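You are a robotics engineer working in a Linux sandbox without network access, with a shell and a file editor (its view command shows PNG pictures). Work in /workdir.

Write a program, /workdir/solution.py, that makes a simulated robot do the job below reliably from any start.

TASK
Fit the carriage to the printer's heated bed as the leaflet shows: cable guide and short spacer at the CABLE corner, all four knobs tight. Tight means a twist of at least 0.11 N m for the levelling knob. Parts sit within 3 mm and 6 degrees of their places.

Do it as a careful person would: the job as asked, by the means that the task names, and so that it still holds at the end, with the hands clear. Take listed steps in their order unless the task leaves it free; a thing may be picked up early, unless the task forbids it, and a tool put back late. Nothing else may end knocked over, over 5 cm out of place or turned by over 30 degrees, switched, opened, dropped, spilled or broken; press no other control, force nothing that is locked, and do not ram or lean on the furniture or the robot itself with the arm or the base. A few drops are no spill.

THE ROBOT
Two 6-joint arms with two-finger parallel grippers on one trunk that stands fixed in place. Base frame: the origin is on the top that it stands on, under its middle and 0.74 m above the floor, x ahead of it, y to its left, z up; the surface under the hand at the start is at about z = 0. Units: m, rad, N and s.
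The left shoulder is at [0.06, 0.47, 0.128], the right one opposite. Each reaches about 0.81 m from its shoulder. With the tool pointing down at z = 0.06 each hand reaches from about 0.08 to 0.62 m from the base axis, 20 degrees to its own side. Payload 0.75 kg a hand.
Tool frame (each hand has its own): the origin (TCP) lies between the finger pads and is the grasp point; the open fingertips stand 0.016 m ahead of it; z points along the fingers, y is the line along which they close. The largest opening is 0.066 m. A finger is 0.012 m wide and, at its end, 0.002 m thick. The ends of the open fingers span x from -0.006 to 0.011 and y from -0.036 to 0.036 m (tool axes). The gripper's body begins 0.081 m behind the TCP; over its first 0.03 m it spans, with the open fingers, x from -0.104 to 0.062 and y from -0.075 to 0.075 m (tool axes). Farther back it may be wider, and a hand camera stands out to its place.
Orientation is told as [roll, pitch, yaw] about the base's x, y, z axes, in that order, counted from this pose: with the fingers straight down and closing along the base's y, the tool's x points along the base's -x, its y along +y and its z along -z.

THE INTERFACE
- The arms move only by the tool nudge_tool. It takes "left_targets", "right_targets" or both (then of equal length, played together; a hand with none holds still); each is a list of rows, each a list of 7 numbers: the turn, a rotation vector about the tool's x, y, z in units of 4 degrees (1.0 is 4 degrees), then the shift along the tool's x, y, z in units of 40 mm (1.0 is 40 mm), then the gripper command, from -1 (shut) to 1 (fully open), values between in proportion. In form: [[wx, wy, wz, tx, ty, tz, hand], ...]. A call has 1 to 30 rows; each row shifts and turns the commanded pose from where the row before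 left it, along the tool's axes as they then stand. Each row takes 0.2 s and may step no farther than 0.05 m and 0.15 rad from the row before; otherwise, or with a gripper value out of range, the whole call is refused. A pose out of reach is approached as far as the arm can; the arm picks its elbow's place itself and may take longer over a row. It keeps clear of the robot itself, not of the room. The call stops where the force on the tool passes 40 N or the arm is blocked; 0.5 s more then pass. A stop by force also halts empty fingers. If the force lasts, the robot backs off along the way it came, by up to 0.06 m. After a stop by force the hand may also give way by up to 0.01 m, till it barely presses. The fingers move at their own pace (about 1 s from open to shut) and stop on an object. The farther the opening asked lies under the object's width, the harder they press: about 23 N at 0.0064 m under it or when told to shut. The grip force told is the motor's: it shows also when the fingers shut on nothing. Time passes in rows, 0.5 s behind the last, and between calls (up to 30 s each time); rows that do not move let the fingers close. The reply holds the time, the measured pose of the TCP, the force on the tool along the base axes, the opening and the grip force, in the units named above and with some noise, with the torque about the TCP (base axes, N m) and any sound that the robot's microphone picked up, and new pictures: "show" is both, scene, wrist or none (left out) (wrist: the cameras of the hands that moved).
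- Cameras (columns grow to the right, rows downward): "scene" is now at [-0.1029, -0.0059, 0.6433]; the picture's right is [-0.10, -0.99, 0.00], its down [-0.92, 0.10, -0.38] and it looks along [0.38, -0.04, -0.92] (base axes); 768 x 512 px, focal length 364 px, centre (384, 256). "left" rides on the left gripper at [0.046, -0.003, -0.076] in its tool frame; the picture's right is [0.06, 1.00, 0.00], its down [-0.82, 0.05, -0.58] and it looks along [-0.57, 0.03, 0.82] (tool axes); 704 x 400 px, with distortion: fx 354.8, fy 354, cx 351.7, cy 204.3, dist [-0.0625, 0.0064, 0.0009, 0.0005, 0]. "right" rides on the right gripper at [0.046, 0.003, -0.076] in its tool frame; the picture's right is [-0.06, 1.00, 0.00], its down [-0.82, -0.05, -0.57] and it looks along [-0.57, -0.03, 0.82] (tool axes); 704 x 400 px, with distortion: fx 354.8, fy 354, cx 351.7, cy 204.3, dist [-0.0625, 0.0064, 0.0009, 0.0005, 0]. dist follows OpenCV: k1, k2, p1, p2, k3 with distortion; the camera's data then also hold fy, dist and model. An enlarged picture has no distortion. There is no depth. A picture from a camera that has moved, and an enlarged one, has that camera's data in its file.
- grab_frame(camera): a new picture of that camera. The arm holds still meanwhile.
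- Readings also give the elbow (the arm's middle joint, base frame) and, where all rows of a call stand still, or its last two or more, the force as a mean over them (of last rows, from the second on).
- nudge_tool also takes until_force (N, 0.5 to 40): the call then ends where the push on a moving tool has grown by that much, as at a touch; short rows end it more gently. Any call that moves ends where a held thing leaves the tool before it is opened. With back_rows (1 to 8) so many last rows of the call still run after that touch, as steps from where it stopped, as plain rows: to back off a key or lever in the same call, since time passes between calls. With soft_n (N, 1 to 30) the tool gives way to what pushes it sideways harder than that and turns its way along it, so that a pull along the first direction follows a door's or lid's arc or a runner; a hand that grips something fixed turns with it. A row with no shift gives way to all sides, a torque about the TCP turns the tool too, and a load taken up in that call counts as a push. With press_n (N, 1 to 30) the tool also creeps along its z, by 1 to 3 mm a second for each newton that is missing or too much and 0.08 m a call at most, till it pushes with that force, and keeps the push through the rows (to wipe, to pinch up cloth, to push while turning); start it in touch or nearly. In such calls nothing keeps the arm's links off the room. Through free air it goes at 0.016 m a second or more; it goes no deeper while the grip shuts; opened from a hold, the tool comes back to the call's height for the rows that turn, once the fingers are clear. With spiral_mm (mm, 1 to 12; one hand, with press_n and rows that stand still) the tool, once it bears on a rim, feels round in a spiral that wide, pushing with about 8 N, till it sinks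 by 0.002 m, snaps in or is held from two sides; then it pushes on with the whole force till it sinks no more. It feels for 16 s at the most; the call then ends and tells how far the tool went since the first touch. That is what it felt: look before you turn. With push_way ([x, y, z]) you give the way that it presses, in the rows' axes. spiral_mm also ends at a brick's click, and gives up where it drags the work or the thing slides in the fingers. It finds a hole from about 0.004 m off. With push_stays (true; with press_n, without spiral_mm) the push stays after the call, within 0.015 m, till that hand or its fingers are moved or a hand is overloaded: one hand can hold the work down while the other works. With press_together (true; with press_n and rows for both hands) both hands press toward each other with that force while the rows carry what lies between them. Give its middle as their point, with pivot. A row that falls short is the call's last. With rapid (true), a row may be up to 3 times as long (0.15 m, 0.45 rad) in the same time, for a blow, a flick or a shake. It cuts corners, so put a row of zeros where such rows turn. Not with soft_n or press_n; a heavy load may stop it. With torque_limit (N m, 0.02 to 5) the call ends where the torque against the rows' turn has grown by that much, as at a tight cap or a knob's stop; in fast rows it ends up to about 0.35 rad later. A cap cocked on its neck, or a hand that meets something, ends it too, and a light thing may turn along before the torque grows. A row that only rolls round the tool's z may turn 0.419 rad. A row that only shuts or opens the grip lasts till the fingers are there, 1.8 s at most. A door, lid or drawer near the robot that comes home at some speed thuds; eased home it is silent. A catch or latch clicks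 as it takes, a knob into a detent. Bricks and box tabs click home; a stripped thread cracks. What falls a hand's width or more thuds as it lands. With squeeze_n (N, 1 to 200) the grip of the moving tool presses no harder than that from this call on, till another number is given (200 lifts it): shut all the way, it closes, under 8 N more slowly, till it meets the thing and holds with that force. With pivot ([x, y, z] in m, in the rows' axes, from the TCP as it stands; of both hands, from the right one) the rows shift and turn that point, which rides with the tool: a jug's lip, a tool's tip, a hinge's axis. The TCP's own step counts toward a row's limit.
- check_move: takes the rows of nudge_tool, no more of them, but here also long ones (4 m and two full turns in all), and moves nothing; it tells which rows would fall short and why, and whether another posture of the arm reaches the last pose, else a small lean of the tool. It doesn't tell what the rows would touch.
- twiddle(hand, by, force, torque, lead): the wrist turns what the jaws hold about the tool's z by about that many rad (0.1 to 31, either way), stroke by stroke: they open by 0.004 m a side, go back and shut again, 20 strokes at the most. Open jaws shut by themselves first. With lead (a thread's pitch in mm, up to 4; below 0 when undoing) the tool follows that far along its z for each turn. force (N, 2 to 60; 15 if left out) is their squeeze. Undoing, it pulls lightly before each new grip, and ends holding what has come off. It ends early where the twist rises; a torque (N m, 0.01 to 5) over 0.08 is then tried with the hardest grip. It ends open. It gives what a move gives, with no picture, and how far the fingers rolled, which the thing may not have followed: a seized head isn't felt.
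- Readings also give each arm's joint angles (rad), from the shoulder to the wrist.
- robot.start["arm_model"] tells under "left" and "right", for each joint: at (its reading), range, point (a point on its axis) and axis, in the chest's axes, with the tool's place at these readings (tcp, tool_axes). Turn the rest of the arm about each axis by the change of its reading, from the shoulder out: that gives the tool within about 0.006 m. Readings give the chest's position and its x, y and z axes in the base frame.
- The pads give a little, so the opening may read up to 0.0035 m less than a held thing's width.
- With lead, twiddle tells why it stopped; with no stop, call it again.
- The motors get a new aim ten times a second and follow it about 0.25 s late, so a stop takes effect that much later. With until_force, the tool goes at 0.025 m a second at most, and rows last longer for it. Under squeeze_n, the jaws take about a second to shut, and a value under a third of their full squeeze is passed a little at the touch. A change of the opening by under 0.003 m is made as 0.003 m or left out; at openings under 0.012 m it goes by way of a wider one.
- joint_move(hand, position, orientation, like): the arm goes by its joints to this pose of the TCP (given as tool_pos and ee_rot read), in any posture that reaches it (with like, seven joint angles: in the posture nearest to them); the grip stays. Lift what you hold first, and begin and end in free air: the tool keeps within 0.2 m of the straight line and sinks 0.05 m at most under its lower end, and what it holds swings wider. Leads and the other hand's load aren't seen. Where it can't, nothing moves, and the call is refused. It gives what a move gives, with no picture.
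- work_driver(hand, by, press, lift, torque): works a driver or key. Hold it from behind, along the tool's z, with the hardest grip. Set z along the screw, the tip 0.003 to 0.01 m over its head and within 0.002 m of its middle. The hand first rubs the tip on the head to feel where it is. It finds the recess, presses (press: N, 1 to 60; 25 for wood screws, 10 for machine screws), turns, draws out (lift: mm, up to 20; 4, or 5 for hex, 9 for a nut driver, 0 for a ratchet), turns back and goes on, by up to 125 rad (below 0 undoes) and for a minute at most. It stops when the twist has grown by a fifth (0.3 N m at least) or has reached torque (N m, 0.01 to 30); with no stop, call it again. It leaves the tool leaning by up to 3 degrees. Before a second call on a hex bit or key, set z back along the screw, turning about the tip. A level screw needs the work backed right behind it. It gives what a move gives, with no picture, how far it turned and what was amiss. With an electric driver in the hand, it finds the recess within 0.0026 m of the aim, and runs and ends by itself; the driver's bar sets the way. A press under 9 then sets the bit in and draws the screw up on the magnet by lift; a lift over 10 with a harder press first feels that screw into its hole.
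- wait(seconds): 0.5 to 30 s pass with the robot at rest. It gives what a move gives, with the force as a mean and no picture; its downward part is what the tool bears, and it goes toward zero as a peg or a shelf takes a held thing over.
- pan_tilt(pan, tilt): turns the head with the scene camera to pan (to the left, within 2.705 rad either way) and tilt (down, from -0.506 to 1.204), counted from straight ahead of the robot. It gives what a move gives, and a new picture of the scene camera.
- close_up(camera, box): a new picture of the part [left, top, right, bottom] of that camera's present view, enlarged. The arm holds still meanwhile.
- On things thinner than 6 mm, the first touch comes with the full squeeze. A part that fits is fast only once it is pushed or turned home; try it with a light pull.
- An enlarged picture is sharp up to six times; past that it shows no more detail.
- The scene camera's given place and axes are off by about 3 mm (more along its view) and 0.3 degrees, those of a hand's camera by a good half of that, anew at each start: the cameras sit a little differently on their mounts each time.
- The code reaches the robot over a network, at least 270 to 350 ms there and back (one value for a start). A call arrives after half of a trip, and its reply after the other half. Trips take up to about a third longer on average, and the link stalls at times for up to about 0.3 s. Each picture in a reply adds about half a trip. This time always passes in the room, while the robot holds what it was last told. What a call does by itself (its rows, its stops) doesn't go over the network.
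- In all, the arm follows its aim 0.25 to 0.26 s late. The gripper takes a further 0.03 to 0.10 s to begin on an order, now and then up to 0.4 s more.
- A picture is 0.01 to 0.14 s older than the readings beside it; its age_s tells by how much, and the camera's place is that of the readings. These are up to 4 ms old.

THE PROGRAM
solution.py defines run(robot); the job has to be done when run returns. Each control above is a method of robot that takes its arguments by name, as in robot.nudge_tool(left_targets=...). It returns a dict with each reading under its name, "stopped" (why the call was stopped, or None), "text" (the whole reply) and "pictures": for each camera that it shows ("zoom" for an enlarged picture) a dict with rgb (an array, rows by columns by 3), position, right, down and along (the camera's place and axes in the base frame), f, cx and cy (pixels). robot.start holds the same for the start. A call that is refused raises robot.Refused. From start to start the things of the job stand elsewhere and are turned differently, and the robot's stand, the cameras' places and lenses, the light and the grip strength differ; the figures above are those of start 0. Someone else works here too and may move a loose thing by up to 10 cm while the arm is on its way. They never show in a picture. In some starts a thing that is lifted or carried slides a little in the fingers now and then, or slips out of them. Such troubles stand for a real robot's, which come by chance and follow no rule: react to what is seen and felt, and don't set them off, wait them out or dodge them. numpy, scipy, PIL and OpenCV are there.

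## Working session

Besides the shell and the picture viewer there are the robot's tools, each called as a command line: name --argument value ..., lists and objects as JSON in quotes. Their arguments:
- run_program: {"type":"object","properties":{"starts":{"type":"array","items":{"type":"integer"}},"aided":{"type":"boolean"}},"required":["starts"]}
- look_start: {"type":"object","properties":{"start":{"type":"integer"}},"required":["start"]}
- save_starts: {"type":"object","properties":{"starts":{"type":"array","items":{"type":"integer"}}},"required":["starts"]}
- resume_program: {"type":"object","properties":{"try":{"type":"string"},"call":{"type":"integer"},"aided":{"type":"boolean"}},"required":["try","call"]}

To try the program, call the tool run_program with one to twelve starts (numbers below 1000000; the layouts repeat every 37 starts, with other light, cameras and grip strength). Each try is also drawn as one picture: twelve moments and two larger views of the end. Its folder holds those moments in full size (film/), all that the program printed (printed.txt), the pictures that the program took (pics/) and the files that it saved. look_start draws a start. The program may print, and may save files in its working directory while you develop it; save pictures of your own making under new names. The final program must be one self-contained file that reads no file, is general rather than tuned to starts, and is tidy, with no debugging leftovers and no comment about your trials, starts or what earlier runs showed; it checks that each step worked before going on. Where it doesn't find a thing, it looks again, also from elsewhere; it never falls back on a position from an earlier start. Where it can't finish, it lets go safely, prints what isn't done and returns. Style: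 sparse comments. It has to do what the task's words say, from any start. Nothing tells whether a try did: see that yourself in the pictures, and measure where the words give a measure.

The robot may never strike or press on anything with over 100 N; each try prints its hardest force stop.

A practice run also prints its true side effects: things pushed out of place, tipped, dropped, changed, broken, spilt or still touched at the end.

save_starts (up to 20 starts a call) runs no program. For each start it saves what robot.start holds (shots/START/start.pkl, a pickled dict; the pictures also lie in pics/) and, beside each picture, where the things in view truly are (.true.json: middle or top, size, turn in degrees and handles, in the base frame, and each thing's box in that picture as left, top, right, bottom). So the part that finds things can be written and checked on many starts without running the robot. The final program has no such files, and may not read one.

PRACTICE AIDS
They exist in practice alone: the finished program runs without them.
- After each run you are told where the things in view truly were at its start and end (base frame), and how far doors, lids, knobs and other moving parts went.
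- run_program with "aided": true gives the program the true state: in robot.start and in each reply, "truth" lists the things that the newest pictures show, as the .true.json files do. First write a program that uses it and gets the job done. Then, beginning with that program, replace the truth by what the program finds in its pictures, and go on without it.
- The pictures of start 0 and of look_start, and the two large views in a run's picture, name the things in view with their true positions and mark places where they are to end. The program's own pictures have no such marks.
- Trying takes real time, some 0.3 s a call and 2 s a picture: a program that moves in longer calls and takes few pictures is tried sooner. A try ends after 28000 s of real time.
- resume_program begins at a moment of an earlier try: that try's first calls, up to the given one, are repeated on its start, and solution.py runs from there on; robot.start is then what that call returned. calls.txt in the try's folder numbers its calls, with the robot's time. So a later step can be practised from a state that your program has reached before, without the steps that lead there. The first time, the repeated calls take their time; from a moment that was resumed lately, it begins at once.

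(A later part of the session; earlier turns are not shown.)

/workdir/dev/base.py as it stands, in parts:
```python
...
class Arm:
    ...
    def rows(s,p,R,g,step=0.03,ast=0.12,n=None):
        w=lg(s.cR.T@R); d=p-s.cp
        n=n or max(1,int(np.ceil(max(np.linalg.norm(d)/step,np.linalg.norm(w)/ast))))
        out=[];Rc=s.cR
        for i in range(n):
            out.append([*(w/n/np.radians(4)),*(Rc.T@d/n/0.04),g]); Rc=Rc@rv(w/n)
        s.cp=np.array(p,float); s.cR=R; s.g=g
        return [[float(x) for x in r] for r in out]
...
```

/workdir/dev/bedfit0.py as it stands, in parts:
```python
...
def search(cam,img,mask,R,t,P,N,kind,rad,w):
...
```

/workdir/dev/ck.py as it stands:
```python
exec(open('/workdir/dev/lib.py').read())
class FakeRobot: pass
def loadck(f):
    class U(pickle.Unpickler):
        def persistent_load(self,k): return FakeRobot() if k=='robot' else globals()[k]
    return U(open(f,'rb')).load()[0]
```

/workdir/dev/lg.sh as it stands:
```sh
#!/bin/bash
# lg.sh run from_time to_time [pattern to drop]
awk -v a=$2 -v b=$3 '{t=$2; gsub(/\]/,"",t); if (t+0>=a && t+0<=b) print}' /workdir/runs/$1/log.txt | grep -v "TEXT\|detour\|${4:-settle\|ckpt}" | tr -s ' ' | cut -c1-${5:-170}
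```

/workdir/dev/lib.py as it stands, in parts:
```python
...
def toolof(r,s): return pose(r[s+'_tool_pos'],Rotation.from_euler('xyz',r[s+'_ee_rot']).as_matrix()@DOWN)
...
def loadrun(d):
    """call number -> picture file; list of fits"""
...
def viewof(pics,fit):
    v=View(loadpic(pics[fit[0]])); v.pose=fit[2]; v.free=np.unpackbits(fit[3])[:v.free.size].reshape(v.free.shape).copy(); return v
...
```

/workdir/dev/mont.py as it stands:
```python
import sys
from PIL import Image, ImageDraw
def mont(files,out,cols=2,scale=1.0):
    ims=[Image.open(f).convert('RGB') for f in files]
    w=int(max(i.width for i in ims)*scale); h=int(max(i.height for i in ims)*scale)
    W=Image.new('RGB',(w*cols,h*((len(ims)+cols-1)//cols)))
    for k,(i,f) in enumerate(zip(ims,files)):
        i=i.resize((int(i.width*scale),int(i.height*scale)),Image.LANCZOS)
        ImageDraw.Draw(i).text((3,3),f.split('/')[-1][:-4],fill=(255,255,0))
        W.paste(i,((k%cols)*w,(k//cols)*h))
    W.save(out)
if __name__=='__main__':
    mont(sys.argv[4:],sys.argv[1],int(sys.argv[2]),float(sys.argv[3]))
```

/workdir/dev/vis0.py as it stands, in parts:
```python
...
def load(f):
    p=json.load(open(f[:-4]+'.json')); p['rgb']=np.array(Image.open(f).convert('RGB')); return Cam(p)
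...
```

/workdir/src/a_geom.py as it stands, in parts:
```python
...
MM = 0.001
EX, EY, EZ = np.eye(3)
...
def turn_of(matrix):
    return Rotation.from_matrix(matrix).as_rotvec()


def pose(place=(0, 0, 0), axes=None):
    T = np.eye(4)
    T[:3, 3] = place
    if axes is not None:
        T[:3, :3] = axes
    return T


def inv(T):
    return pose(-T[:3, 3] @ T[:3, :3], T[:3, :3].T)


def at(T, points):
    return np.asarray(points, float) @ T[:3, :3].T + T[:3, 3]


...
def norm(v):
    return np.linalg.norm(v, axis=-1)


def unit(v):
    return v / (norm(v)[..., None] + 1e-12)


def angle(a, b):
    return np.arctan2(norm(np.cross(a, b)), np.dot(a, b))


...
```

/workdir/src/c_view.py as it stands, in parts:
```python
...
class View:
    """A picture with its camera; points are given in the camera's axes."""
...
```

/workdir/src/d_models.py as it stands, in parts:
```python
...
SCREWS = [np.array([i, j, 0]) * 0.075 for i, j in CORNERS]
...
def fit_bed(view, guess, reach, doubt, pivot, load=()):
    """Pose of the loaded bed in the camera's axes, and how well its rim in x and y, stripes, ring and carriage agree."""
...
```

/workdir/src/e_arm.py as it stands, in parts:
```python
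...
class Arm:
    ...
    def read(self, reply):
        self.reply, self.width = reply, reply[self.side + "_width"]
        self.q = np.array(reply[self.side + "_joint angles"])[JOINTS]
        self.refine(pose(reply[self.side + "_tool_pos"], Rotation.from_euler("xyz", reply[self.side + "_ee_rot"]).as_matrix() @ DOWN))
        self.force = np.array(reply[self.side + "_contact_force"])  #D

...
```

```bash
cd /workdir && dev/lg.sh 017_start4 1176 1330 'ckpt\|sight bed' 200 | head -90
```

```text
[619 1176] sight held 0.82 moved [-0.01 0. 0.05] [ 0.25 -0.07 -0. ] width 0.0378
[622 1182] settle 0 miss [0.72 0.99 2.21] spin [ 0.45 0.02 -0.04] dq [ 2.93 4.54 2.37 -4.86 -0.32 4.79] trim [-0.2 -6.26 -2.6 -0.89 -1.02 -1.6 ] sg [ 1. 1. 1. 1. -1. 1.]
[623 1184] settle 1 miss [0.7 0.52 1.77] spin [ 0.25 -0.38 0.16] dq [-1.23 5.29 -0.35 4.19 2.22 -0.6 ] trim [ 1.12 -4.21 -1.53 -3.07 -1.16 0.55] sg [ 1. 1. 1. 1. -1. 1.]
[624 1187] settle 2 miss [ 0.45 -0.41 0.78] spin [ 0.06 -0.05 0.03] dq [ 1.51 2.58 -0.48 0.35 -0.77 1.9 ] trim [ 0.57 -1.83 -1.69 -1.19 -0.16 0.28] sg [ 1. 1. 1. 1. -1. 1.]
[625 1187] sight held 0.82 moved [-0.08 -0. 0.07] [-0.13 -0.17 -0. ] width 0.0378
[625 1187] line up 0 miss [-0.21 -0.57 0.71] [ 0.02 -0.27 0.03]
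[626 1189] slide 12.7 told 9.0 went [ 0.49 1.17 -5.75] F [ 0.9 0.1 16.4]
[627 1191] slide 12.7 told 15.8 went [ 1.68 2.86 -6.88] F [ 1. -0.3 19.7]
[627 1191] entry knob short 5.8 at [ 3.3 -1.62 5.83 -6.24 -22.53 -0.06]
[630 1194] sight held 0.85 moved [ 2.01 -0.04 -1.35] [0.05 9.58 0.02] width 0.0375
[633 1199] settle 0 miss [0.88 0.5 1.16] spin [ 0.19 0.01 -0.08] dq [ 2.68 1.29 2.69 -2.71 -1.21 2.88] trim [ 1.25 -0.67 -1.9 -1.03 -0.51 1.13] sg [ 1. 1. 1. 1. -1. 1.]
[634 1202] settle 1 miss [-0.14 -0.08 -0.22] spin [ 0.14 -0.07 -0.08] dq [-0.32 1.41 -3.06 0.28 4.29 -1.97] trim [ 2.45 -0.1 -0.69 -2.25 -1.06 2.43] sg [ 1. 1. 1. 1. -1. 1.]
[635 1202] sight held 0.87 moved [ 0.01 -0. -0.04] [-0.05 -0.02 0.01] width 0.0375
[635 1202] line up 0 miss [-0.12 0.12 -0.19] [ 0.01 -0.19 -0.08]
[636 1204] slide 11.8 told 9.0 went [-0.22 0.66 -5.07] F [-3.3 -3.6 17. ]
[637 1206] slide 11.8 told 15.1 went [ 1.19 3.05 -5.59] F [ 1.1 -2.1 21.5]
[637 1206] entry knob short 6.2 at [ 3.43 -0.37 6.23 -5.54 -21.4 -0.17]
[640 1209] sight held 0.90 moved [ 1.02 -0.12 -0.93] [ 0.68 5.43 -0.1 ] width 0.0375
[643 1214] settle 0 miss [-0.93 0.36 -0.24] spin [ 0.04 -0.05 0.02] dq [-3.54 0.4 -1.72 1.97 2.28 -4.5 ] trim [ 2.31 0.54 -2.07 -2.12 0.87 1.54] sg [ 1. 1. 1. 1. -1. 1.]
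[644 1217] settle 1 miss [0.63 0.05 0.38] spin [-0.05 0.24 -0.12] dq [ 3.67 -1.64 4.19 -5.59 -5.3 5. ] trim [ 0.72 0.72 -2.84 -1.23 1.9 -0.48] sg [ 1. 1. 1. 1. -1. 1.]
[645 1217] sight held 0.91 moved [ 0.12 0.02 -0.18] [-0.04 0.14 0.01] width 0.0375
[645 1217] line up 0 miss [ 0.06 -0.53 0.52] [ 0.31 0.22 -0.12]
[646 1219] slide 12.5 told 9.0 went [-0.17 0.98 -6.16] F [ 1.9 0.2 17.2]
[647 1221] slide 12.5 told 15.4 went [ 0.6 1.54 -8.24] F [ 0. -5.8 19.4]
[647 1221] entry knob short 4.3 at [ 0.79 -1.11 4.3 0.48 -11.26 2.25]
[650 1224] sight held 0.91 moved [ 0.71 -0.02 -1.69] [0.14 5.92 0.04] width 0.0378
[653 1230] settle 0 miss [-1.16 -0.63 0.11] spin [-0.08 0.09 0.1 ] dq [-1.62 2.75 -2.21 -1.46 -2.43 1.15] trim [ 2.37 -0.02 -0.96 -3.75 -0.48 1.77] sg [ 1. 1. 1. 1. -1. 1.]
[654 1232] settle 1 miss [0.08 0.39 0.27] spin [-0.04 -0.16 -0.13] dq [ -2.97 -0.22 1.09 8.46 -0.3 -11.09] trim [ 1.64 1.22 -1.95 -4.41 -1.58 2.28] sg [ 1. 1. 1. 1. -1. 1.]
[655 1232] sight held 0.93 moved [-0.02 0.01 0.01] [-0.02 -0.04 0.01] width 0.0378
[655 1232] line up 0 miss [0.42 0.02 0.26] [-0.16 -0.06 -0.13]
[656 1235] slide 12.3 told 9.0 went [ 0.46 1.29 -5.2 ] F [ 1.3 1.6 13.8]
[657 1236] slide 12.3 told 15.2 went [ 1.72 3.47 -8.07] F [ 0.3 1.7 14.7]
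[657 1236] entry knob short 4.2 at [ 5.76 -0.54 4.25 -6.51 -24.99 -1.21]
[660 1240] sight held 0.44 moved [ 1.96 -1.71 -6.63] [ 2.55 12.02 -0.78] width 0.0378
[663 1246] settle 0 miss [0.15 0.35 0.02] spin [0.04 0.11 0.02] dq [ 1.5 -1.15 1.55 -12.6 -0.87 12.7 ] trim [ 0.3 1.12 -1.46 -0.6 -1.71 -2.71] sg [ 1. 1. 1. 1. -1. 1.]
[664 1246] sight held 0.86 moved [-1.34 1.77 4.86] [-2.21 2.55 1.6 ] width 0.0378
[664 1246] line up 0 miss [ 4.58 0.54 -3.22] [3.54 1.48 0.03]
[665 1249] settle 0 miss [ 0.66 -0.08 -0.21] spin [ 0.03 -0.06 -0.19] dq [ 0.52 -1.35 -0. 15.44 1.39 -17.19] trim [ 0.98 0.6 -0.76 -6.27 -2.1 3.01] sg [ 1. 1. 1. 1. -1. 1.]
[666 1249] sight held 0.88 moved [ 0.04 -0.02 -0.04] [ 0.02 0. -0.02] width 0.0378
[666 1249] line up 1 miss [ 0.03 -0.66 -0.2 ] [-0.07 -0.03 -0.19]
[667 1251] slide 11.8 told 9.0 went [ 0.02 1.97 -4.83] F [-2.1 0.9 11.1]
[668 1253] slide 11.8 told 14.8 went [ 1.43 3.81 -8.2 ] F [ 0.7 4.2 11.7]
[668 1253] entry knob short 3.6 at [ 4.63 -2.24 3.67 -2.79 -16.97 1.42]
[671 1256] sight held 0.53 moved [ 0.23 -2.07 0.65] [-0.61 19.23 -0.14] width 0.0375
[674 1263] settle 0 miss [0.11 1.46 0.91] spin [ 0.11 0.09 -0.01] dq [-1.39 0.42 4.83 -2.98 -4.31 0.51] trim [ 1.21 -0. -0.76 0.68 -1.48 -4.72] sg [ 1. 1. 1. 1. -1. 1.]
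[675 1266] settle 1 miss [-0.99 0.53 -0.2 ] spin [0.13 0.11 0.13] dq [-2.17 -1.14 -0.76 5.44 2.17 -7.46] trim [ 0.58 0.19 1.41 -0.66 -3.42 -4.5 ] sg [ 1. 1. 1. 1. -1. 1.]
[676 1268] settle 2 miss [ 0.84 -0.38 0.68] spin [-0.16 -0.08 0.01] dq [ 3.55 3.86 1.58 -0.98 -6.92 6.09] trim [-0.39 -0.33 1.07 1.78 -2.44 -7.86] sg [ 1. 1. 1. 1. -1. 1.]
[677 1271] settle 3 miss [-1.13 -0.24 -0.14] spin [0.03 0.19 0.31] dq [ 2.17 2.53 -2.45 17.24 -2.89 -13.57] trim [ 1.2 1.41 1.78 1.34 -5.55 -5.12] sg [ 1. 1. 1. 1. -1. 1.]
[678 1274] settle 4 miss [ 0.12 -0.25 -0.19] spin [ 0. -0.06 -0.37] dq [ -5.57 -1.38 -0.34 -21.61 4.33 12.82] trim [ 2.18 2.55 0.68 9.1 -6.85 -11.22] sg [ 1. 1. 1. 1. -1. 1.]
[679 1274] sight held 0.70 moved [-0.15 0.35 -0.72] [-0.56 1.81 0.79] width 0.0375
[679 1274] line up 0 miss [-0.56 0.32 0.35] [ 1.47 1.35 -0.37]
[680 1276] slide 12.4 told 9.0 went [-0.3 1.78 -6.32] F [-0.3 0.6 11.9]
[681 1278] slide 12.4 told 15.0 went [ 0.89 3.83 -8.23] F [-1.9 0.3 13.9]
[681 1278] entry knob short 4.1 at [ 3.41 1.6 4.33 18.62 -3.5 7.48]
[682 1280] TROUBLE the knob does not go on
[687 1288] bed [ 0.3 -0.09 -0. -0. -0. -1.57] [0.93 0.75 0.98 0. 0.75]
[688 1288] knob at [0.1 0.23 0.02] 1.04
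[688 1288] knob at [0.23 0.1 0.02] 1.06
[688 1288] rest inf of 12 None
[690 1299] settle 0 miss [15.37 2.11 26.99] spin [ 2.44 -3.49 -0.26] dq [ 22.48 40.94 10.73 -10.85 10.14 45.52] trim [-0.33 1.93 0.52 -0.62 -4.9 -5.45] sg [ 1. 1. 1. 1. -1. 1.]
[691 1301] STOPPED stopped in row 9 (right hand): the force on the tool passed its limit at 47 N (the readings are from after the stop); the commanded pose is now the measured one :: lead [37.23 71.11
[692 1302] settle 1 miss [12.74 4.12 25.63] spin [ 1.81 -3.13 0.26] dq [17.15 39.36 18.83 15.23 -6.49 21.04] trim [17.65 30. 9.11 -9.31 3.21 30. ] sg [ 1. 1. 1. 1. -1. 1.]
[693 1305] STOPPED stopped in row 8 (right hand): the force on the tool passed its limit at 43 N (the readings are from after the stop); the commanded pose is now the measured one :: lead [36.25 74.19
[694 1306] settle 2 miss [ 8.42 4.67 24.63] spin [ 1.2 -2.93 0.81] dq [ 9.48 42.85 17.73 29.92 -18.85 8.57] trim [25.37 30. 17.58 -2.45 0.29 30. ] sg [ 1. 1. 1. 1. -1. 1.]
[695 1308] STOPPED stopped in row 8 (right hand): the force on the tool passed its limit at 47 N (the readings are from after the stop); the commanded pose is now the measured one :: lead [38.15 76.23
[696 1309] settle 3 miss [ 6.67 5.45 25.36] spin [ 1.74 -2.75 0.76] dq [ 6.25 43.32 13.5 19.02 -8.38 11.89] trim [29.64 30. 25.56 11.01 -8.19 30. ] sg [ 1. 1. 1. 1. -1. 1.]
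[697 1312] STOPPED stopped in row 8 (right hand): the force on the tool passed its limit at 42 N (the readings are from after the stop); the commanded pose is now the measured one :: lead [37.96 75.95
[698 1313] settle 4 miss [ 6.69 5.38 26.72] spin [ 2.46 -2.8 0.31] dq [ 4.61 44.35 6.97 -10.72 6.27 32.16] trim [ 30. 30. 30. 19.57 -11.96 30. ] sg [ 1. 1. 1. 1. -1. 1.]
[699 1315] STOPPED stopped in row 8 (right hand): the force on the tool passed its limit at 40 N (the readings are from after the stop); the commanded pose is now the measured one :: lead [33.45 79.62
[700 1316] settle 5 miss [ 4.79 4.99 25.32] spin [ 1.66 -2.43 0.61] dq [ 2.43 47.05 9.6 14.59 -12.31 8.62] trim [30. 30. 30. 14.75 -9.14 30. ] sg [ 1. 1. 1. 1. -1. 1.]
[701 1317] slide 35.3 told 6.0 went [1.81 0.89 1.29] F [-1.6 -4.3 4.2]
[706 1326] TROUBLE the knob is not where it was seen
```

```bash
cd /workdir && python3 dev/mont.py /tmp/m1.png 2 1.0 runs/017_start4/ov/{0620_bed,0625_held,0630_held,0631_bed,0660_held,0671_held}.jpg && echo ok
```

```text
ok
```

View /tmp/m1.png

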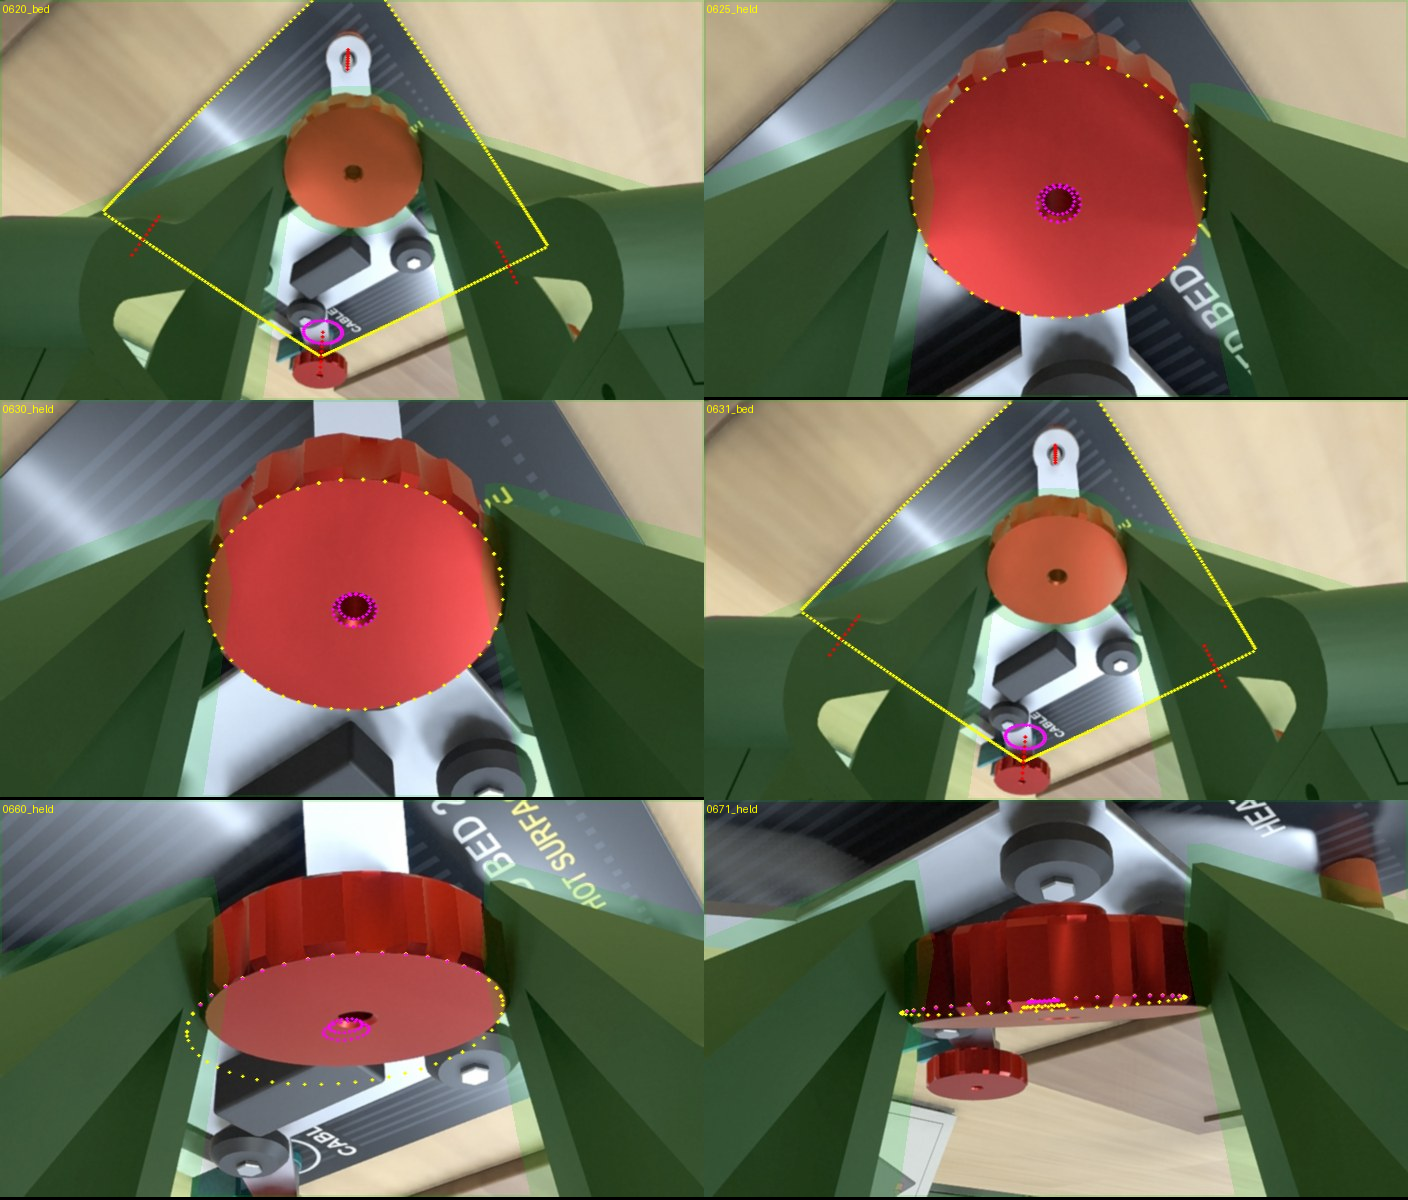

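```bash
cd /workdir && cat > dev/entries.py <<'E'
import re,glob,sys,numpy as np
kind=sys.argv[2] if len(sys.argv)>2 else 'knob'
for run in sorted(glob.glob(f'/workdir/runs/{sys.argv[1]}_*')):
    L=open(run+'/log.txt').read().splitlines(); M={int(l.split()[0]):l for l in open(run+'/moves.txt')}
    out=[];n=0
    for i,l in enumerate(L):
        if re.search(r' by (left|right) cost',l): n=0
        m=re.match(r'\[(\d+) (\d+)\]\s+entry '+kind+r' short (\S+) at \[(.*?)\]',l)
        if m:
            n+=1
            if n>2: continue
            mv=M.get(int(m[1]),''); side='L' if ' left ' in mv else 'R'
            p=np.array(re.search(r'p \[(.*?)\]',mv)[1].split(),float); d=np.hypot(p[0]-60,p[1]-(470 if side=='L' else -470))
            j=i-1
            while 'slide' in L[j-1] or 'TEXT' in L[j-1]: j-=1
            w=np.array(re.search(r'went \[(.*?)\]',L[j])[1].split(),float) if 'went' in L[j] else np.zeros(3)
            u=np.array([p[0]-60,p[1]-(470 if side=='L' else -470)])/d
            o=np.array(m[4].split(),float)
            out.append(f"{'+' if n>1 else '|'}{side}{d:.0f} s{float(m[3]):.1f} r{w[:2]@u:+.1f} z{w[2]:.1f}")
    print(run[-11:].split('_')[-1],' '.join(out))
E
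python3 dev/entries.py '01[567]'; dev/lg.sh 017_start4 1510 1640 'settle\|slide\|knob at\|long spacer at\|guide at\|stroke miss\|rolled\|spot knob 0.8\|snug' 150 | head -30
```

```text
start1 
start10 |L509 s-0.6 r-0.5 z-7.7 |R449 s-1.4 r-0.4 z-9.1 |R346 s0.1 r+0.4 z-4.8
start4 
start5 
start7 |L517 s0.6 r+0.2 z-9.2 |R416 s6.1 r-0.3 z-5.3 +R415 s5.2 r+0.3 z-7.2 |L446 s1.3 r+0.3 z-6.6 |R472 s2.0 r+0.4 z-9.0
start9 |L529 s-1.5 r+1.5 z-6.9 |R411 s2.4 r+0.7 z-6.8 |R410 s2.8 r+0.3 z-6.9 |R412 s3.2 r+2.0 z-5.7 |R410 s4.1 r-0.2 z-7.0 +R409 s2.9 r-0.3 z-7.5
start1 |L480 s1.2 r-0.3 z-8.9 |L552 s0.7 r+0.7 z-9.0 |L407 s0.8 r-0.7 z-9.4 |R536 s-0.3 r+0.1 z-7.6
start10 
start14 |R444 s0.2 r-0.0 z-5.8 |L509 s-0.4 r+0.7 z-5.5 |R572 s1.1 r+0.8 z-4.4 |R377 s4.8 r+0.3 z-5.5 +R372 s-1.0 r+0.1 z-5.8
start18 |L530 s0.4 r-0.1 z-8.7 |R460 s0.3 r-0.0 z-5.5 |L434 s0.2 r-0.2 z-8.6 |R531 s4.4 r+0.7 z-4.1 +R530 s-1.3 r-0.9 z-8.6
start19 
start4 |R582 s0.6 r-0.5 z-8.9
start5 |L441 s0.0 r+0.3 z-6.6 |L520 s0.5 r+0.3 z-8.1 |L374 s0.7 r+1.1 z-7.5 |R550 s-0.6 r+0.7 z-5.5
start9 
start10 |L518 s0.9 r+1.0 z-7.7 |R448 s0.3 r-0.2 z-6.7 |R348 s1.0 r+0.1 z-9.8 |R555 s1.2 r+0.9 z-9.7
start11 |L525 s-0.9 r+0.3 z-7.9 |R385 s5.4 r+0.9 z-6.0 +R380 s0.4 r+0.1 z-9.3 |L460 s0.5 r-0.1 z-8.8 |R454 s4.9 r-0.2 z-6.8 +R451 s0.3 r-0.2 z-8.0
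start19 |L399 s0.3 r+0.8 z-8.1 |R461 s-0.5 r-0.2 z-8.1 |L542 s1.1 r+0.6 z-4.7 |L454 s-0.4 r+0.6 z-7.9
start2 |L503 s1.1 r+0.8 z-8.1 |R385 s-0.1 r-0.6 z-6.7 |L438 s1.2 r-0.1 z-8.4 |R446 s6.3 r+0.6 z-4.9 +R446 s-0.6 r+1.0 z-6.7
start3 |L461 s0.4 r+0.7 z-6.8 |L528 s0.7 r+0.7 z-5.9
start4 |R561 s0.9 r-0.6 z-8.3 |R355 s5.8 r+1.3 z-5.8 +R352 s6.2 r+0.5 z-5.1 |R356 s2.6 r+2.0 z-4.8 +R354 s5.1 r+0.3 z-7.0 |R353 s4.2 r+0.4 z-5.3 +R351 s0.2 r-0.3 z-6.4 |L511 s1.0 r+0.1 z-9.5 |R443 s6.1 r+0.9 z-4.1 +R441 s1.4 r-0.5 z-3.2
start6 |L542 s0.5 r+0.2 z-8.1 |R381 s-0.5 r+0.0 z-6.1 |L470 s1.3 r-0.2 z-8.3 |R456 s-0.4 r-0.4 z-6.4
start7 |L520 s0.4 r+0.6 z-8.1 |R389 s5.0 r+0.5 z-6.1 +R384 s0.2 r-0.0 z-6.5 |L457 s0.7 r-0.3 z-9.6 |R462 s5.7 r+0.9 z-6.3 +R461 s-0.0 r+0.3 z-7.2
start8 |L469 s0.9 r+0.4 z-7.8 |L547 s0.8 r-0.9 z-9.6 |L404 s1.0 r-0.7 z-10.7 |R461 s5.3 r+0.9 z-6.1 +R460 s-0.7 r-0.6 z-8.0
start9 |L531 s1.1 r+0.1 z-9.5 |R412 s4.8 r+1.5 z-6.1 +R406 s4.0 r-0.4 z-6.5 |L458 s1.0 r+0.2 z-8.1 |R496 s3.2 r+1.0 z-5.5 +R496 s5.3 r+0.5 z-3.9
[805 1510] STOPPED None :: lead [ -0.4 -18.46 5.89 314.33 -6.38 -319.43]
[807 1515] STOPPED None :: lead [ 5.77 -25.07 -12.73 3049.98 -212.38 -3067.54]
[808 1516] TROUBLE the right arm is blocked on its way
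[813 1524] bed [ 0.3 -0.09 -0. -0.01 0. -1.57] [0.84 0.56 0.97 0. 0.74]
[814 1524] rest 2.24 of 12 [0.07 0. 0. ]
[825 1553] spot knob 1.02 [ 300.07 -154.52 7.69] tilt 0.4 moved [-0.95 3.52 3.29]
[825 1553] knob by right cost 0.03 lean 0.00 direct True
[830 1562] pick miss [-0.54 0.07 17.77]
[834 1569] gripped 0.0375 held [-0.34 0. 14.51] tilt 0.0
[836 1571] sight held 0.84 moved [ 0.25 -0.16 0.18] [0.68 0.26 0. ] width 0.0375
[838 1574] sight held 0.78 moved [-0.07 -0.03 0.06] [ 0.15 -0.11 -0. ] width 0.0375
[839 1574] sight bed 1 1 [0.89 0.78 0.9 0. 0.87] moved [ 0.83 6.26 -0.14] [ 0.12 -0.24 0.46]
[844 1585] sight held 0.81 moved [-0. 0.03 0.02] [-0.14 0. 0. ] width 0.0375
[844 1585] line up 0 miss [-0.39 -0.16 0.29] [0.15 0.17 0.14]
[846 1589] entry knob short 4.2 at [-0.19 1.76 4.25 14.8 2.98 1.72]
[849 1592] sight held 0.64 moved [ 0.12 -0.17 0.42] [0.09 2.56 0.03] width 0.0375
[850 1592] sight bed 1 1 [0.87 0.83 0.88 0. 0.87] moved [-0.29 -0.81 0.31] [-0.01 0.27 -0.1 ]
[853 1598] sight held 0.84 moved [ 1.7 0.18 -1.81] [-0.29 2.91 0.05] width 0.0375
[853 1598] line up 0 miss [ 0.78 -1.65 1.53] [-2.8 -0.29 -0.12]
[858 1609] sight held 0.84 moved [ 0.32 0.01 -0.38] [-0.02 0.55 0.01] width 0.0375
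[858 1609] line up 1 miss [-0.01 -0.3 -0.55] [-0.62 -0.23 -0.08]
[860 1613] entry knob short 0.2 at [ 0.43 -0.82 0.21 -13.21 -3.08 1.67]
[864 1619] sight bed 1 1 [0.78 0.77 0.8 0. 0.83] moved [-0.34 -0.07 0.01] [-0.21 0.01 -0.1 ]
[865 1619] placed knob 0.88 off [ 0.1 -0.81 0.83] [-0.11 -0.11 0.12]
[866 1621] ckpt 8 True call 866
[866 1621] tighten right stroke -2.4 2.3
[868 1628] spot knob 0.91 [ 230.45 -162.03 31.63] tilt 0.7 moved [-0.32 0.2 0.48]
[872 1634] pick miss [-0.42 -0.29 16.19]
```

```bash
cd /workdir && cat > dev/h2.py <<'E'
exec(open('/workdir/dev/lib.py').read())
import re
np.set_printoptions(precision=1)
kind=sys.argv[2]; rows=[]
for run in sorted(glob.glob(f'/workdir/runs/{sys.argv[1]}_*')):
    L=open(run+'/log.txt').read().splitlines(); M={int(l.split()[0]):l for l in open(run+'/moves.txt')}
    fits=[]
    with open(run+'/fits.pkl','rb') as f:
        while True:
            try: fits.append(pickle.load(f))
            except EOFError: break
    P=lambda c:np.array(re.search(r'p \[(.*?)\]',M[max(k for k in M if k<=c)])[1].split(),float)*MM
    for l in L:
        m=re.match(r'\[(\d+) (\d+)\]\s+entry '+kind+r' short (\S+) at \[(.*?)\]',l)
        if not m: continue
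        c=int(m[1]); side='L' if ' left ' in M[c] else 'R'
        b=[f for f in fits if f[1]=='bed' and f[0]<c][-1]; h=[f for f in fits if f[1]=='held' and f[0]<c][-1]
        bed=b[2]@b[4]; K=h[2]@h[5][1]
        if angle(h[2][:3,2],-EZ)>0.72 or angle(h[2][:3,2],-EZ)<0.5: continue
        S=at(bed,np.array(SCREWS)+EZ*0.038); s=S[norm(S-K[:3,3]).argmin()]
        x=-unit(h[2][:3,2]*[1,1,0]); y=np.cross(-EZ,x); A=np.array([x,y])
        line=A@(K[:3,3]-s)*1e3; end=line+A@(P(c)-P(h[0]))*1e3
        a=[f for f in fits if f[1]=='bed' and f[0]>c][0]; s2=at(a[2]@a[4],at(inv(bed),s))
        rows.append((side,float(m[3]),run[-11:].split('_')[-1][5:],line,end,A@(s2-s)*1e3,np.degrees(A@K[:3,2]),np.degrees(A@bed[:3,2])))
for side in 'LR':
    ok=[r for r in rows if r[0]==side and r[1]<2.4]
    print(side,len(ok),'line',np.mean([r[3] for r in ok],0),'end',np.mean([r[4] for r in ok],0),np.std([r[4] for r in ok],0),'bed after',np.mean([r[5] for r in ok],0),np.std([r[5] for r in ok],0))
if len(sys.argv)>3:
  for r in rows:
    if r[0]=='R': print(r[2],f'{r[1]:.1f}','MISS'*(r[1]>2.4),'line',r[3],'end',r[4],'bed',r[5])
E
python3 dev/h2.py '017' knob v;  python3 dev/h2.py '01[67]' 'long spacer'
```

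```text
L 20 line [ 0. -0.] end [ 0.2 -0.2] [0.4 0.5] bed after [-0.3 -0.3] [0.4 0.4]
R 16 line [0.1 0. ] end [0.3 0. ] [0.5 0.4] bed after [-0.3  0.1] [0.4 0.5]
10 0.3  line [0.3 0.1] end [ 0.5 -0. ] bed [-0.2 -0.9]
10 1.0  line [0.3 0. ] end [0.4 0.5] bed [-0.4  0.3]
10 1.2  line [ 0.  -0.4] end [-0.2  0.4] bed [-0.5  0.6]
11 5.4 MISS line [0.2 0.7] end [-2.3  1.4] bed [ 1.8 -0.3]
11 0.4  line [-0.2 -0.3] end [0.2 0.2] bed [-0.7  0.2]
11 4.9 MISS line [ 0.4 -0.2] end [ 0.7 -0.4] bed [1.4 2.6]
11 0.3  line [-0.1 -0.1] end [ 0.1 -0.2] bed [-0.6 -0.2]
19 -0.5  line [-0.2 -0.3] end [ 0.1 -0.5] bed [-0.1 -0.1]
2 -0.1  line [ 0.3 -0. ] end [1.1 0.1] bed [0.1 0.1]
2 6.3 MISS line [-0.2  0.3] end [-1.  -0.6] bed [0.3 0.2]
2 -0.6  line [-0.   0.3] end [ 0.2 -0.6] bed [-0.5 -0.9]
4 0.9  line [-0.1 -0. ] end [ 0.5 -0.3] bed [-0.5  0.4]
4 5.8 MISS line [-0.  -0.6] end [-3.3 -0.2] bed [1.2 0. ]
4 2.6 MISS line [ 0.4 -0.1] end [-1.   0.1] bed [2.  0.7]
4 4.2 MISS line [0.1 0.4] end [-1.5 -0. ] bed [0.4 0.7]
4 0.2  line [0.3 0.1] end [ 0.8 -0.3] bed [-0.3  0.2]
4 6.1 MISS line [0.4 0. ] end [2.2 1.5] bed [ 0.4 -0.5]
4 1.4  line [-0.3  0.7] end [-0.6  0.3] bed [-0.6  0.9]
6 -0.5  line [0.3 0.1] end [0.6 0.4] bed [1.1 0.1]
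6 -0.4  line [-0.8 -0.1] end [-0.  -0.3] bed [-0.  -0.2]
7 5.0 MISS line [-0.8 -0.1] end [-2.8  0.3] bed [ 1.2 -0. ]
7 5.7 MISS line [0.5 0.2] end [-1.  -0.7] bed [0.3 0.7]
7 -0.0  line [-0.4 -0.1] end [ 0.3 -0.4] bed [-0.5 -0.7]
8 5.3 MISS line [ 0.4 -0.7] end [-0.  -0.9] bed [ 0.8 -0.4]
8 -0.7  line [ 0.4 -0.3] end [-0.   0.9] bed [-0.4  0.8]
9 4.8 MISS line [ 0.  -0.3] end [-3.1  0.6] bed [ 1.5 -0.2]
9 3.2 MISS line [0.3 0.4] end [-0.8 -0.8] bed [ 0.8 -0.1]
9 5.3 MISS line [-0.7  0.1] end [-1.  -0.7] bed [ 0.1 -0.1]
9 0.3  line [1.4 0.7] end [1.4 0.2] bed [0.1 0.1]
L 20 line [0.  0.2] end [-0.4 -0.5] [0.6 0.7] bed after [ 0.1 -0.2] [0.3 0.4]
R 24 line [0. 0.] end [-0.1 -0. ] [0.6 0.6] bed after [ 0. -0.] [0.3 0.5]
```

```bash
cd /workdir && cat > dev/h3.py <<'E'
exec(open('/workdir/dev/ck.py').read())
import re
np.set_printoptions(precision=1)
for run in sorted(glob.glob(f'/workdir/runs/017_*')):
    st=run.split('start')[1]
    L=open(run+'/log.txt').read().splitlines(); M={int(l.split()[0]):l for l in open(run+'/moves.txt')}
    pics,fits=loadrun(run.split('/')[-1])
    cks=sorted((float(f.split('_')[-1][:-4]),f) for f in glob.glob(f'/workdir/ckpt/{st}_*.pkl'))
    n=0
    for l in L:
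        if re.search(r' by (left|right) cost',l): n=0
        m=re.match(r'\[(\d+) (\d+)\]\s+entry knob short (\S+) at \[(.*?)\]',l)
        if not m: continue
        n+=1
        if n>1: continue
        c=int(m[1]); side='L' if ' left ' in M[c] else 'R'
        job=loadck([f for t,f in cks if t<int(m[2])][-1])
        b=[f for f in fits if f[1]=='bed' and f[0]<c][-1]; h=[f for f in fits if f[1]=='held' and f[0]<c][-1]
        bed=b[2]@b[4]; K=h[2]@h[5][1]
        S=at(bed,np.array(SCREWS)+EZ*0.038); s=S[norm(S-K[:3,3]).argmin()]; sl=at(inv(bed),s)
        x=-unit(h[2][:3,2]*[1,1,0]); y=np.cross(-EZ,x); A=np.array([x,y,EZ])
        v=viewof(pics,b); T=b[4]; out=[]
        for k in range(2):
            T,ag=fit_bed(v,T,0.002,(0.005,0.03),at(T,sl*[1,1,0]),job.fitted); out.append(A@(at(v.pose@T,sl)-s)*1e3)
        a=[f for f in fits if f[1]=='bed' and f[0]>c][0]; s2=at(a[2]@a[4],sl)
        rad=unit((s-[.06,.47 if side=='L' else -.47,0])*[1,1,0])
        print(st,side,'MISS' if float(m[3])>2.4 else '    ',b[0],'refit',out[-1],'after',A@(s2-s)*1e3,'radial',A[:2]@rad,'bedtilt',np.degrees(A[:2]@bed[:3,2]),'knob',np.degrees(A[:2]@K[:3,2]),'camz %.0f'%(b[2][2,3]*1e3), 'held',(inv(h[2])@K)[:3,3]*1e3)
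E
python3 dev/h3.py
```

```text
10 L      337 refit [-0.  0.  0.] after [-0.3 -0.5  0.7] radial [-0.9 -0.5] bedtilt [-0.   0.1] knob [-0.1 -0. ] camz 162 held [  2.1 -17.5 102.2]
10 R      465 refit [-0.3 -0.3 -0.6] after [-0.2 -0.9  0.1] radial [-0.  1.] bedtilt [-0.2 -0.2] knob [-0.7 -0. ] camz 166 held [  1.4 -15.6 104.3]
10 R      595 refit [ 0.  -0.  -0.1] after [-0.4  0.3  0.1] radial [-1.   0.2] bedtilt [-0.  -0.2] knob [ 0.1 -0.4] camz 164 held [  1.6 -14.6 104.4]
10 R      727 refit [-0.2 -0.2 -0.4] after [-0.5  0.6  1.3] radial [-1.  0.] bedtilt [-0.1 -0.1] knob [ 0.  -0.1] camz 165 held [  1.5 -15.8 101.9]
11 L      303 refit [-0.   0.   0.1] after [-0.6 -0.4 -1.1] radial [-0.3  0.9] bedtilt [-0.7  0. ] knob [-0.9  0.2] camz 167 held [ -0.8 -19.8 101.9]
11 R MISS 437 refit [ 0.  0. -0.] after [ 1.8 -0.3 -0.2] radial [-1.   0.3] bedtilt [0.2 0.2] knob [ 0.1 -0.1] camz 165 held [ -0.9 -15.3 103.8]
11 L      548 refit [-0.  0.  0.] after [ 0.2  0.  -0.1] radial [-0.9 -0.3] bedtilt [-0.2  0. ] knob [-0.5  0.1] camz 161 held [ -0.6 -17.   99.4]
11 R MISS 675 refit [-0.  -0.   0.1] after [ 1.4  2.6 -0.6] radial [-0.3 -1. ] bedtilt [-0.3  0.1] knob [-0.2  0.2] camz 165 held [ -0.7 -15.7 104.8]
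19 L      303 refit [ 0. -0. -0.] after [-0.8 -1.4  0.8] radial [-0.8 -0.6] bedtilt [0.  0.4] knob [-0.1  0.6] camz 173 held [  1.  -15.6 108. ]
19 R      443 refit [0. 0. 0.] after [-0.1 -0.1  0.4] radial [-0.4 -0.9] bedtilt [-0.   0.2] knob [-0.1  0.3] camz 166 held [ -0.1 -16.1 107.3]
19 L      559 refit [ 0.  -0.7  0.2] after [-1.1 -0.6 -0.8] radial [-0.7  0.8] bedtilt [-0.1 -0.5] knob [ 0.1 -0.9] camz 171 held [  0.8 -15.8 107.5]
19 L      672 refit [-0. -0.  0.] after [-0.2 -0.2 -0.3] radial [-0.5  0.9] bedtilt [-0.1  0. ] knob [-0.3 -0. ] camz 171 held [  1.  -17.6 107.7]
2 L      306 refit [-0.  0. -0.] after [-0.5 -0.4  0.7] radial [-0.4  0.9] bedtilt [0. 0.] knob [-0.2  0.2] camz 167 held [  0.7 -16.2 106.3]
2 R      445 refit [-0. -0.  0.] after [ 0.1  0.1 -0.2] radial [-0.9  0.4] bedtilt [-0.2  0. ] knob [ 0.2 -0.1] camz 173 held [  0.4 -19.  106.3]
2 L      551 refit [-0.  0.  0.] after [ 0.1 -0.   0.2] radial [-0.9 -0.4] bedtilt [0.1 0.1] knob [0.3 0.2] camz 169 held [  0.7 -16.2 106.6]
2 R MISS 683 refit [-0.  0.  0.] after [0.3 0.2 0.3] radial [-0.3 -1. ] bedtilt [-0.1  0.3] knob [0.  0.7] camz 171 held [  0.3 -18.3 107.5]
3 L      316 refit [-0.   0.   0.1] after [-0.3 -0.5  0. ] radial [-0.4  0.9] bedtilt [0. 0.] knob [ 0.2 -0.3] camz 168 held [ -0.6 -16.1 104.5]
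3 L      416 refit [ 0.  -0.4  0.6] after [-0.4  0.   0.2] radial [-0.6  0.8] bedtilt [-0.2 -0.2] knob [-0.5 -0.2] camz 166 held [ -0.4 -17.8 103.7]
4 R      490 refit [-0.1  0.4 -0.3] after [-0.5  0.4 -0.4] radial [-1.   0.2] bedtilt [0.2 0.4] knob [0.3 0.2] camz 167 held [  0.3 -17.1 108.2]
4 R MISS 620 refit [ 0. -0. -0.] after [1.2 0.  0.3] radial [-1.   0.1] bedtilt [ 0. -0.] knob [ 0.3 -0.2] camz 173 held [  0.4 -16.3 108.2]
4 R MISS 762 refit [-0.   0.2  0.2] after [2.  0.7 0.1] radial [-1.   0.1] bedtilt [-0.2  0.2] knob [-0.1 -0.1] camz 180 held [  0.  -23.4 113.1]
4 R MISS 839 refit [-0.   0.1  0.1] after [0.4 0.7 0.2] radial [-1.   0.1] bedtilt [-0.1  0.2] knob [0.  0.1] camz 174 held [  0.3 -16.2 108.5]
4 L      955 refit [ 0.  0. -0.] after [-0.4 -0.   0.6] radial [-0.9 -0.4] bedtilt [-0.   0.2] knob [-0.   0.2] camz 166 held [ -0.1 -15.7 104.7]
4 R MISS 1058 refit [ 0.2 -0.8  1.1] after [ 0.4 -0.5 -0.2] radial [0. 1.] bedtilt [-0.2 -0.1] knob [-0.5 -0.2] camz 171 held [  0.1 -16.8 108.4]
6 L      308 refit [-0. -0.  0.] after [-0.2 -0.2  0. ] radial [-0.2  1. ] bedtilt [-0.1 -0.2] knob [-0.3 -0.2] camz 164 held [  1.  -19.2 104.3]
6 R      437 refit [-0. -0.  0.] after [1.1 0.1 0.1] radial [-0.9  0.4] bedtilt [-0.1 -0.2] knob [-0.2 -0.6] camz 174 held [ -0.4 -19.1 108.6]
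6 L      538 refit [ 0. -0.  0.] after [-0.3 -0.6  0.3] radial [-1.  -0.3] bedtilt [ 0.2 -0.1] knob [ 0.3 -0.4] camz 168 held [  1.  -19.4 104.9]
6 R      664 refit [-0. -0.  0.] after [-0.  -0.2  0.1] radial [-0.3 -0.9] bedtilt [-0.3 -0. ] knob [-0.  -0.1] camz 170 held [ -0.5 -19.3 109.3]
7 L      351 refit [-0.   0.   0.1] after [ 0.3 -0.3 -0.6] radial [-0.3  0.9] bedtilt [-0.5  0.2] knob [-0.8  0.5] camz 164 held [ -0.1 -15.9 103.9]
7 R MISS 479 refit [ 0.  0. -0.] after [ 1.2 -0.   0.2] radial [-1.   0.2] bedtilt [0.2 0. ] knob [0.7 0. ] camz 169 held [  1.3 -16.3 105. ]
7 L      591 refit [ 0.  0. -0.] after [-0.  -0.2 -0.3] radial [-0.9 -0.5] bedtilt [0.  0.3] knob [0.1 0.6] camz 167 held [  0.  -16.2 104.1]
7 R MISS 716 refit [-0.  0. -0.] after [ 0.3  0.7 -0.6] radial [-0.3 -1. ] bedtilt [-0.   0.4] knob [0.2 0.3] camz 164 held [  1.3 -16.  106.5]
8 L      332 refit [ 0.  0. -0.] after [-0.3  0.2  0.2] radial [-0.2  1. ] bedtilt [ 0.  -0.1] knob [ 0.  -0.3] camz 168 held [ -2.  -17.7 103.7]
8 L      439 refit [ 0.1 -0.6 -0.5] after [ 0.4 -1.  -0.1] radial [-0.7  0.7] bedtilt [ 0.1 -0.4] knob [ 0.1 -0.2] camz 165 held [ -2.  -17.5 103.8]
8 L      548 refit [ 0. -0. -0.] after [-0.1 -0.2 -0.1] radial [-0.8 -0.5] bedtilt [ 0.2 -0.2] knob [-0.  -0.1] camz 165 held [ -2.  -17.1 103. ]
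8 R MISS 681 refit [-0.  0.  0.] after [ 0.8 -0.4  0.8] radial [-0.4 -0.9] bedtilt [-0.1  0.2] knob [-0.1  0.7] camz 170 held [  0.1 -14.3 110.2]
9 L      322 refit [-0.   0.   0.1] after [-1.6 -0.   0.4] radial [-0.3  0.9] bedtilt [-0.2 -0.3] knob [-0.3 -0.4] camz 158 held [  1.4 -15.3 100.8]
9 R MISS 456 refit [-0. -0.  0.] after [ 1.5 -0.2  0.6] radial [-0.9  0.3] bedtilt [-0.1 -0. ] knob [ 0.  -0.2] camz 166 held [  1.8 -16.9 102.8]
9 L      576 refit [ 0.  -0.  -0.1] after [-0.6 -0.4  0.1] radial [-0.9 -0.4] bedtilt [0.1 0.1] knob [ 0.1 -0.1] camz 160 held [  1.5 -15.3 102.2]
9 R MISS 704 refit [-0.   0.   0.1] after [ 0.8 -0.1 -0.1] radial [-0.2 -1. ] bedtilt [-0.2  0.2] knob [-0.3  0.2] camz 165 held [  2.  -16.3 102.7]
```

```bash
cd /workdir && cat > /tmp/a.py <<'E'
exec(open('/workdir/dev/ck.py').read())
np.set_printoptions(precision=1)
for st in (2,3,4,6,7,8,9,10,11,19):
    job=loadck(sorted((float(f.split('_')[-1][:-4]),f) for f in glob.glob(f'/workdir/ckpt/{st}_*.pkl'))[2][1])
    S=pickle.load(open(f'/workdir/shots/{st}/start.pkl','rb'))
    o=''
    for a in job.arms:
        m0=inv(toolof(S,a.side))@View(S['pictures'][a.side]).pose
        o+=f" {a.side[0]} given {m0[:3,3]*1e3} d {(a.mount-m0)[:3,3]*1e3} {np.degrees(turn_of((a.mount@inv(m0))[:3,:3]))} f {a.lens.f[0]:.0f} bias {np.degrees(a.bias)}"
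    print(st,o)
E
python3 /tmp/a.py
```

```text
2  l given [ 45.7  -3.2 -76.1] d [ 0.7  0.1 -1.3] [-0.  0.  0.] f 355 bias [-0.2 -0.3 -0.2  1.6 -1.   1.1] r given [ 45.8   2.8 -76.5] d [ 0.1 -0.4 -1.8] [-0.  0. -0.] f 355 bias [ 0.4  0.1 -0.2  0.7 -1.9  0.6]
3  l given [ 45.9  -3.7 -76.3] d [0.2 1.6 1.2] [ 0.1  0.  -0.1] f 355 bias [ 1.3 -0.2  0.1 -1.7 -3.  -2.4] r given [ 45.9   2.8 -76.2] d [-0.2 -1.2 -0.3] [ 0. -0. -0.] f 355 bias [ 0.1  0.6 -0.8 -0.6  1.5 -0.3]
4  l given [ 45.9  -3.3 -76.3] d [-0.8  1.   1. ] [-0. -0.  0.] f 355 bias [ 0.1  0.  -0.1  0.2 -0.8 -2.5] r given [ 46.2   2.8 -76.1] d [ 2.7 -0.4 -3.2] [-0.1 -0.   0.1] f 355 bias [ 1.8  0.  -0.1 -2.1 -3.1  0.9]
6  l given [ 46.5  -4.1 -76.4] d [-2.3  0.4  0. ] [ 0.1 -0.  -0.1] f 355 bias [-0.6  0.2 -0.2  3.2 -1.3 -0.2] r given [ 46.7   2.6 -76. ] d [-0.7  0.4 -4.3] [-0. -0.  0.] f 355 bias [ 0.2  0.1  0.4 -1.4 -1.1 -0.9]
7  l given [ 47.3  -2.5 -76.3] d [-1.4 -0.1  1.9] [ 0.1  0.  -0.2] f 355 bias [-1.3 -0.1 -0.   3.5  0.8 -1. ] r given [ 47.2   2.5 -76.1] d [-0.8 -1.  -0. ] [-0.1  0.   0.1] f 355 bias [ 0.4  0.1 -0.1 -0.8 -0.3 -1.5]
8  l given [ 47.3  -3.3 -76.4] d [-1.6  2.7  1.2] [-0.1  0.   0.1] f 355 bias [-0.5  0.7 -1.1  1.8  0.6  1. ] r given [ 46.7   2.3 -76.2] d [ 2.9  0.9 -1.9] [ 0.   0.  -0.1] f 355 bias [ 0.4  0.1  0.4 -2.8 -0.7  2.9]
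9  l given [ 46.   -2.1 -76.4] d [-1.  -1.9  3.5] [ 0.1 -0.   0. ] f 355 bias [ 1.3  0.2 -0.4 -1.7 -2.  -0.9] r given [ 46.6   3.3 -76.3] d [-2.6 -2.5  2.6] [-0.  -0.   0.1] f 355 bias [-1.2 -0.6  0.4  3.6 -0.7 -1.6]
10  l given [ 45.5  -2.5 -76.4] d [-1.5 -1.8  2.9] [ 0.1  0.  -0.1] f 355 bias [ 0.4  0.4 -0.3 -0.2 -0.9  1.7] r given [ 46.    3.4 -76.1] d [ 0.1 -2.   0.3] [ 0.1  0.  -0.1] f 355 bias [-0.7  0.3 -0.3  1.   0.2  0.5]
11  l given [ 47.2  -3.1 -76.2] d [-5.   1.4  1.7] [ 0.1 -0.  -0.2] f 355 bias [-0.2  0.3 -0.  -1.5 -0.2  2. ] r given [ 46.7   2.4 -76.1] d [-0.5  1.1  1.9] [-0.1 -0.   0. ] f 355 bias [-0.3  0.6 -0.9 -0.1  0.6 -3.1]
19  l given [ 46.   -2.3 -76.1] d [ 2.  -1.2 -1.7] [ 0.1  0.  -0.1] f 355 bias [-1.3  0.2 -0.2  0.9  1.2  0.3] r given [ 46.1   3.1 -76.4] d [-0.6  0.  -1.4] [-0.1 -0.   0.1] f 355 bias [ 0.5  0.8 -0.7 -3.5  0.9 -2.9]
```

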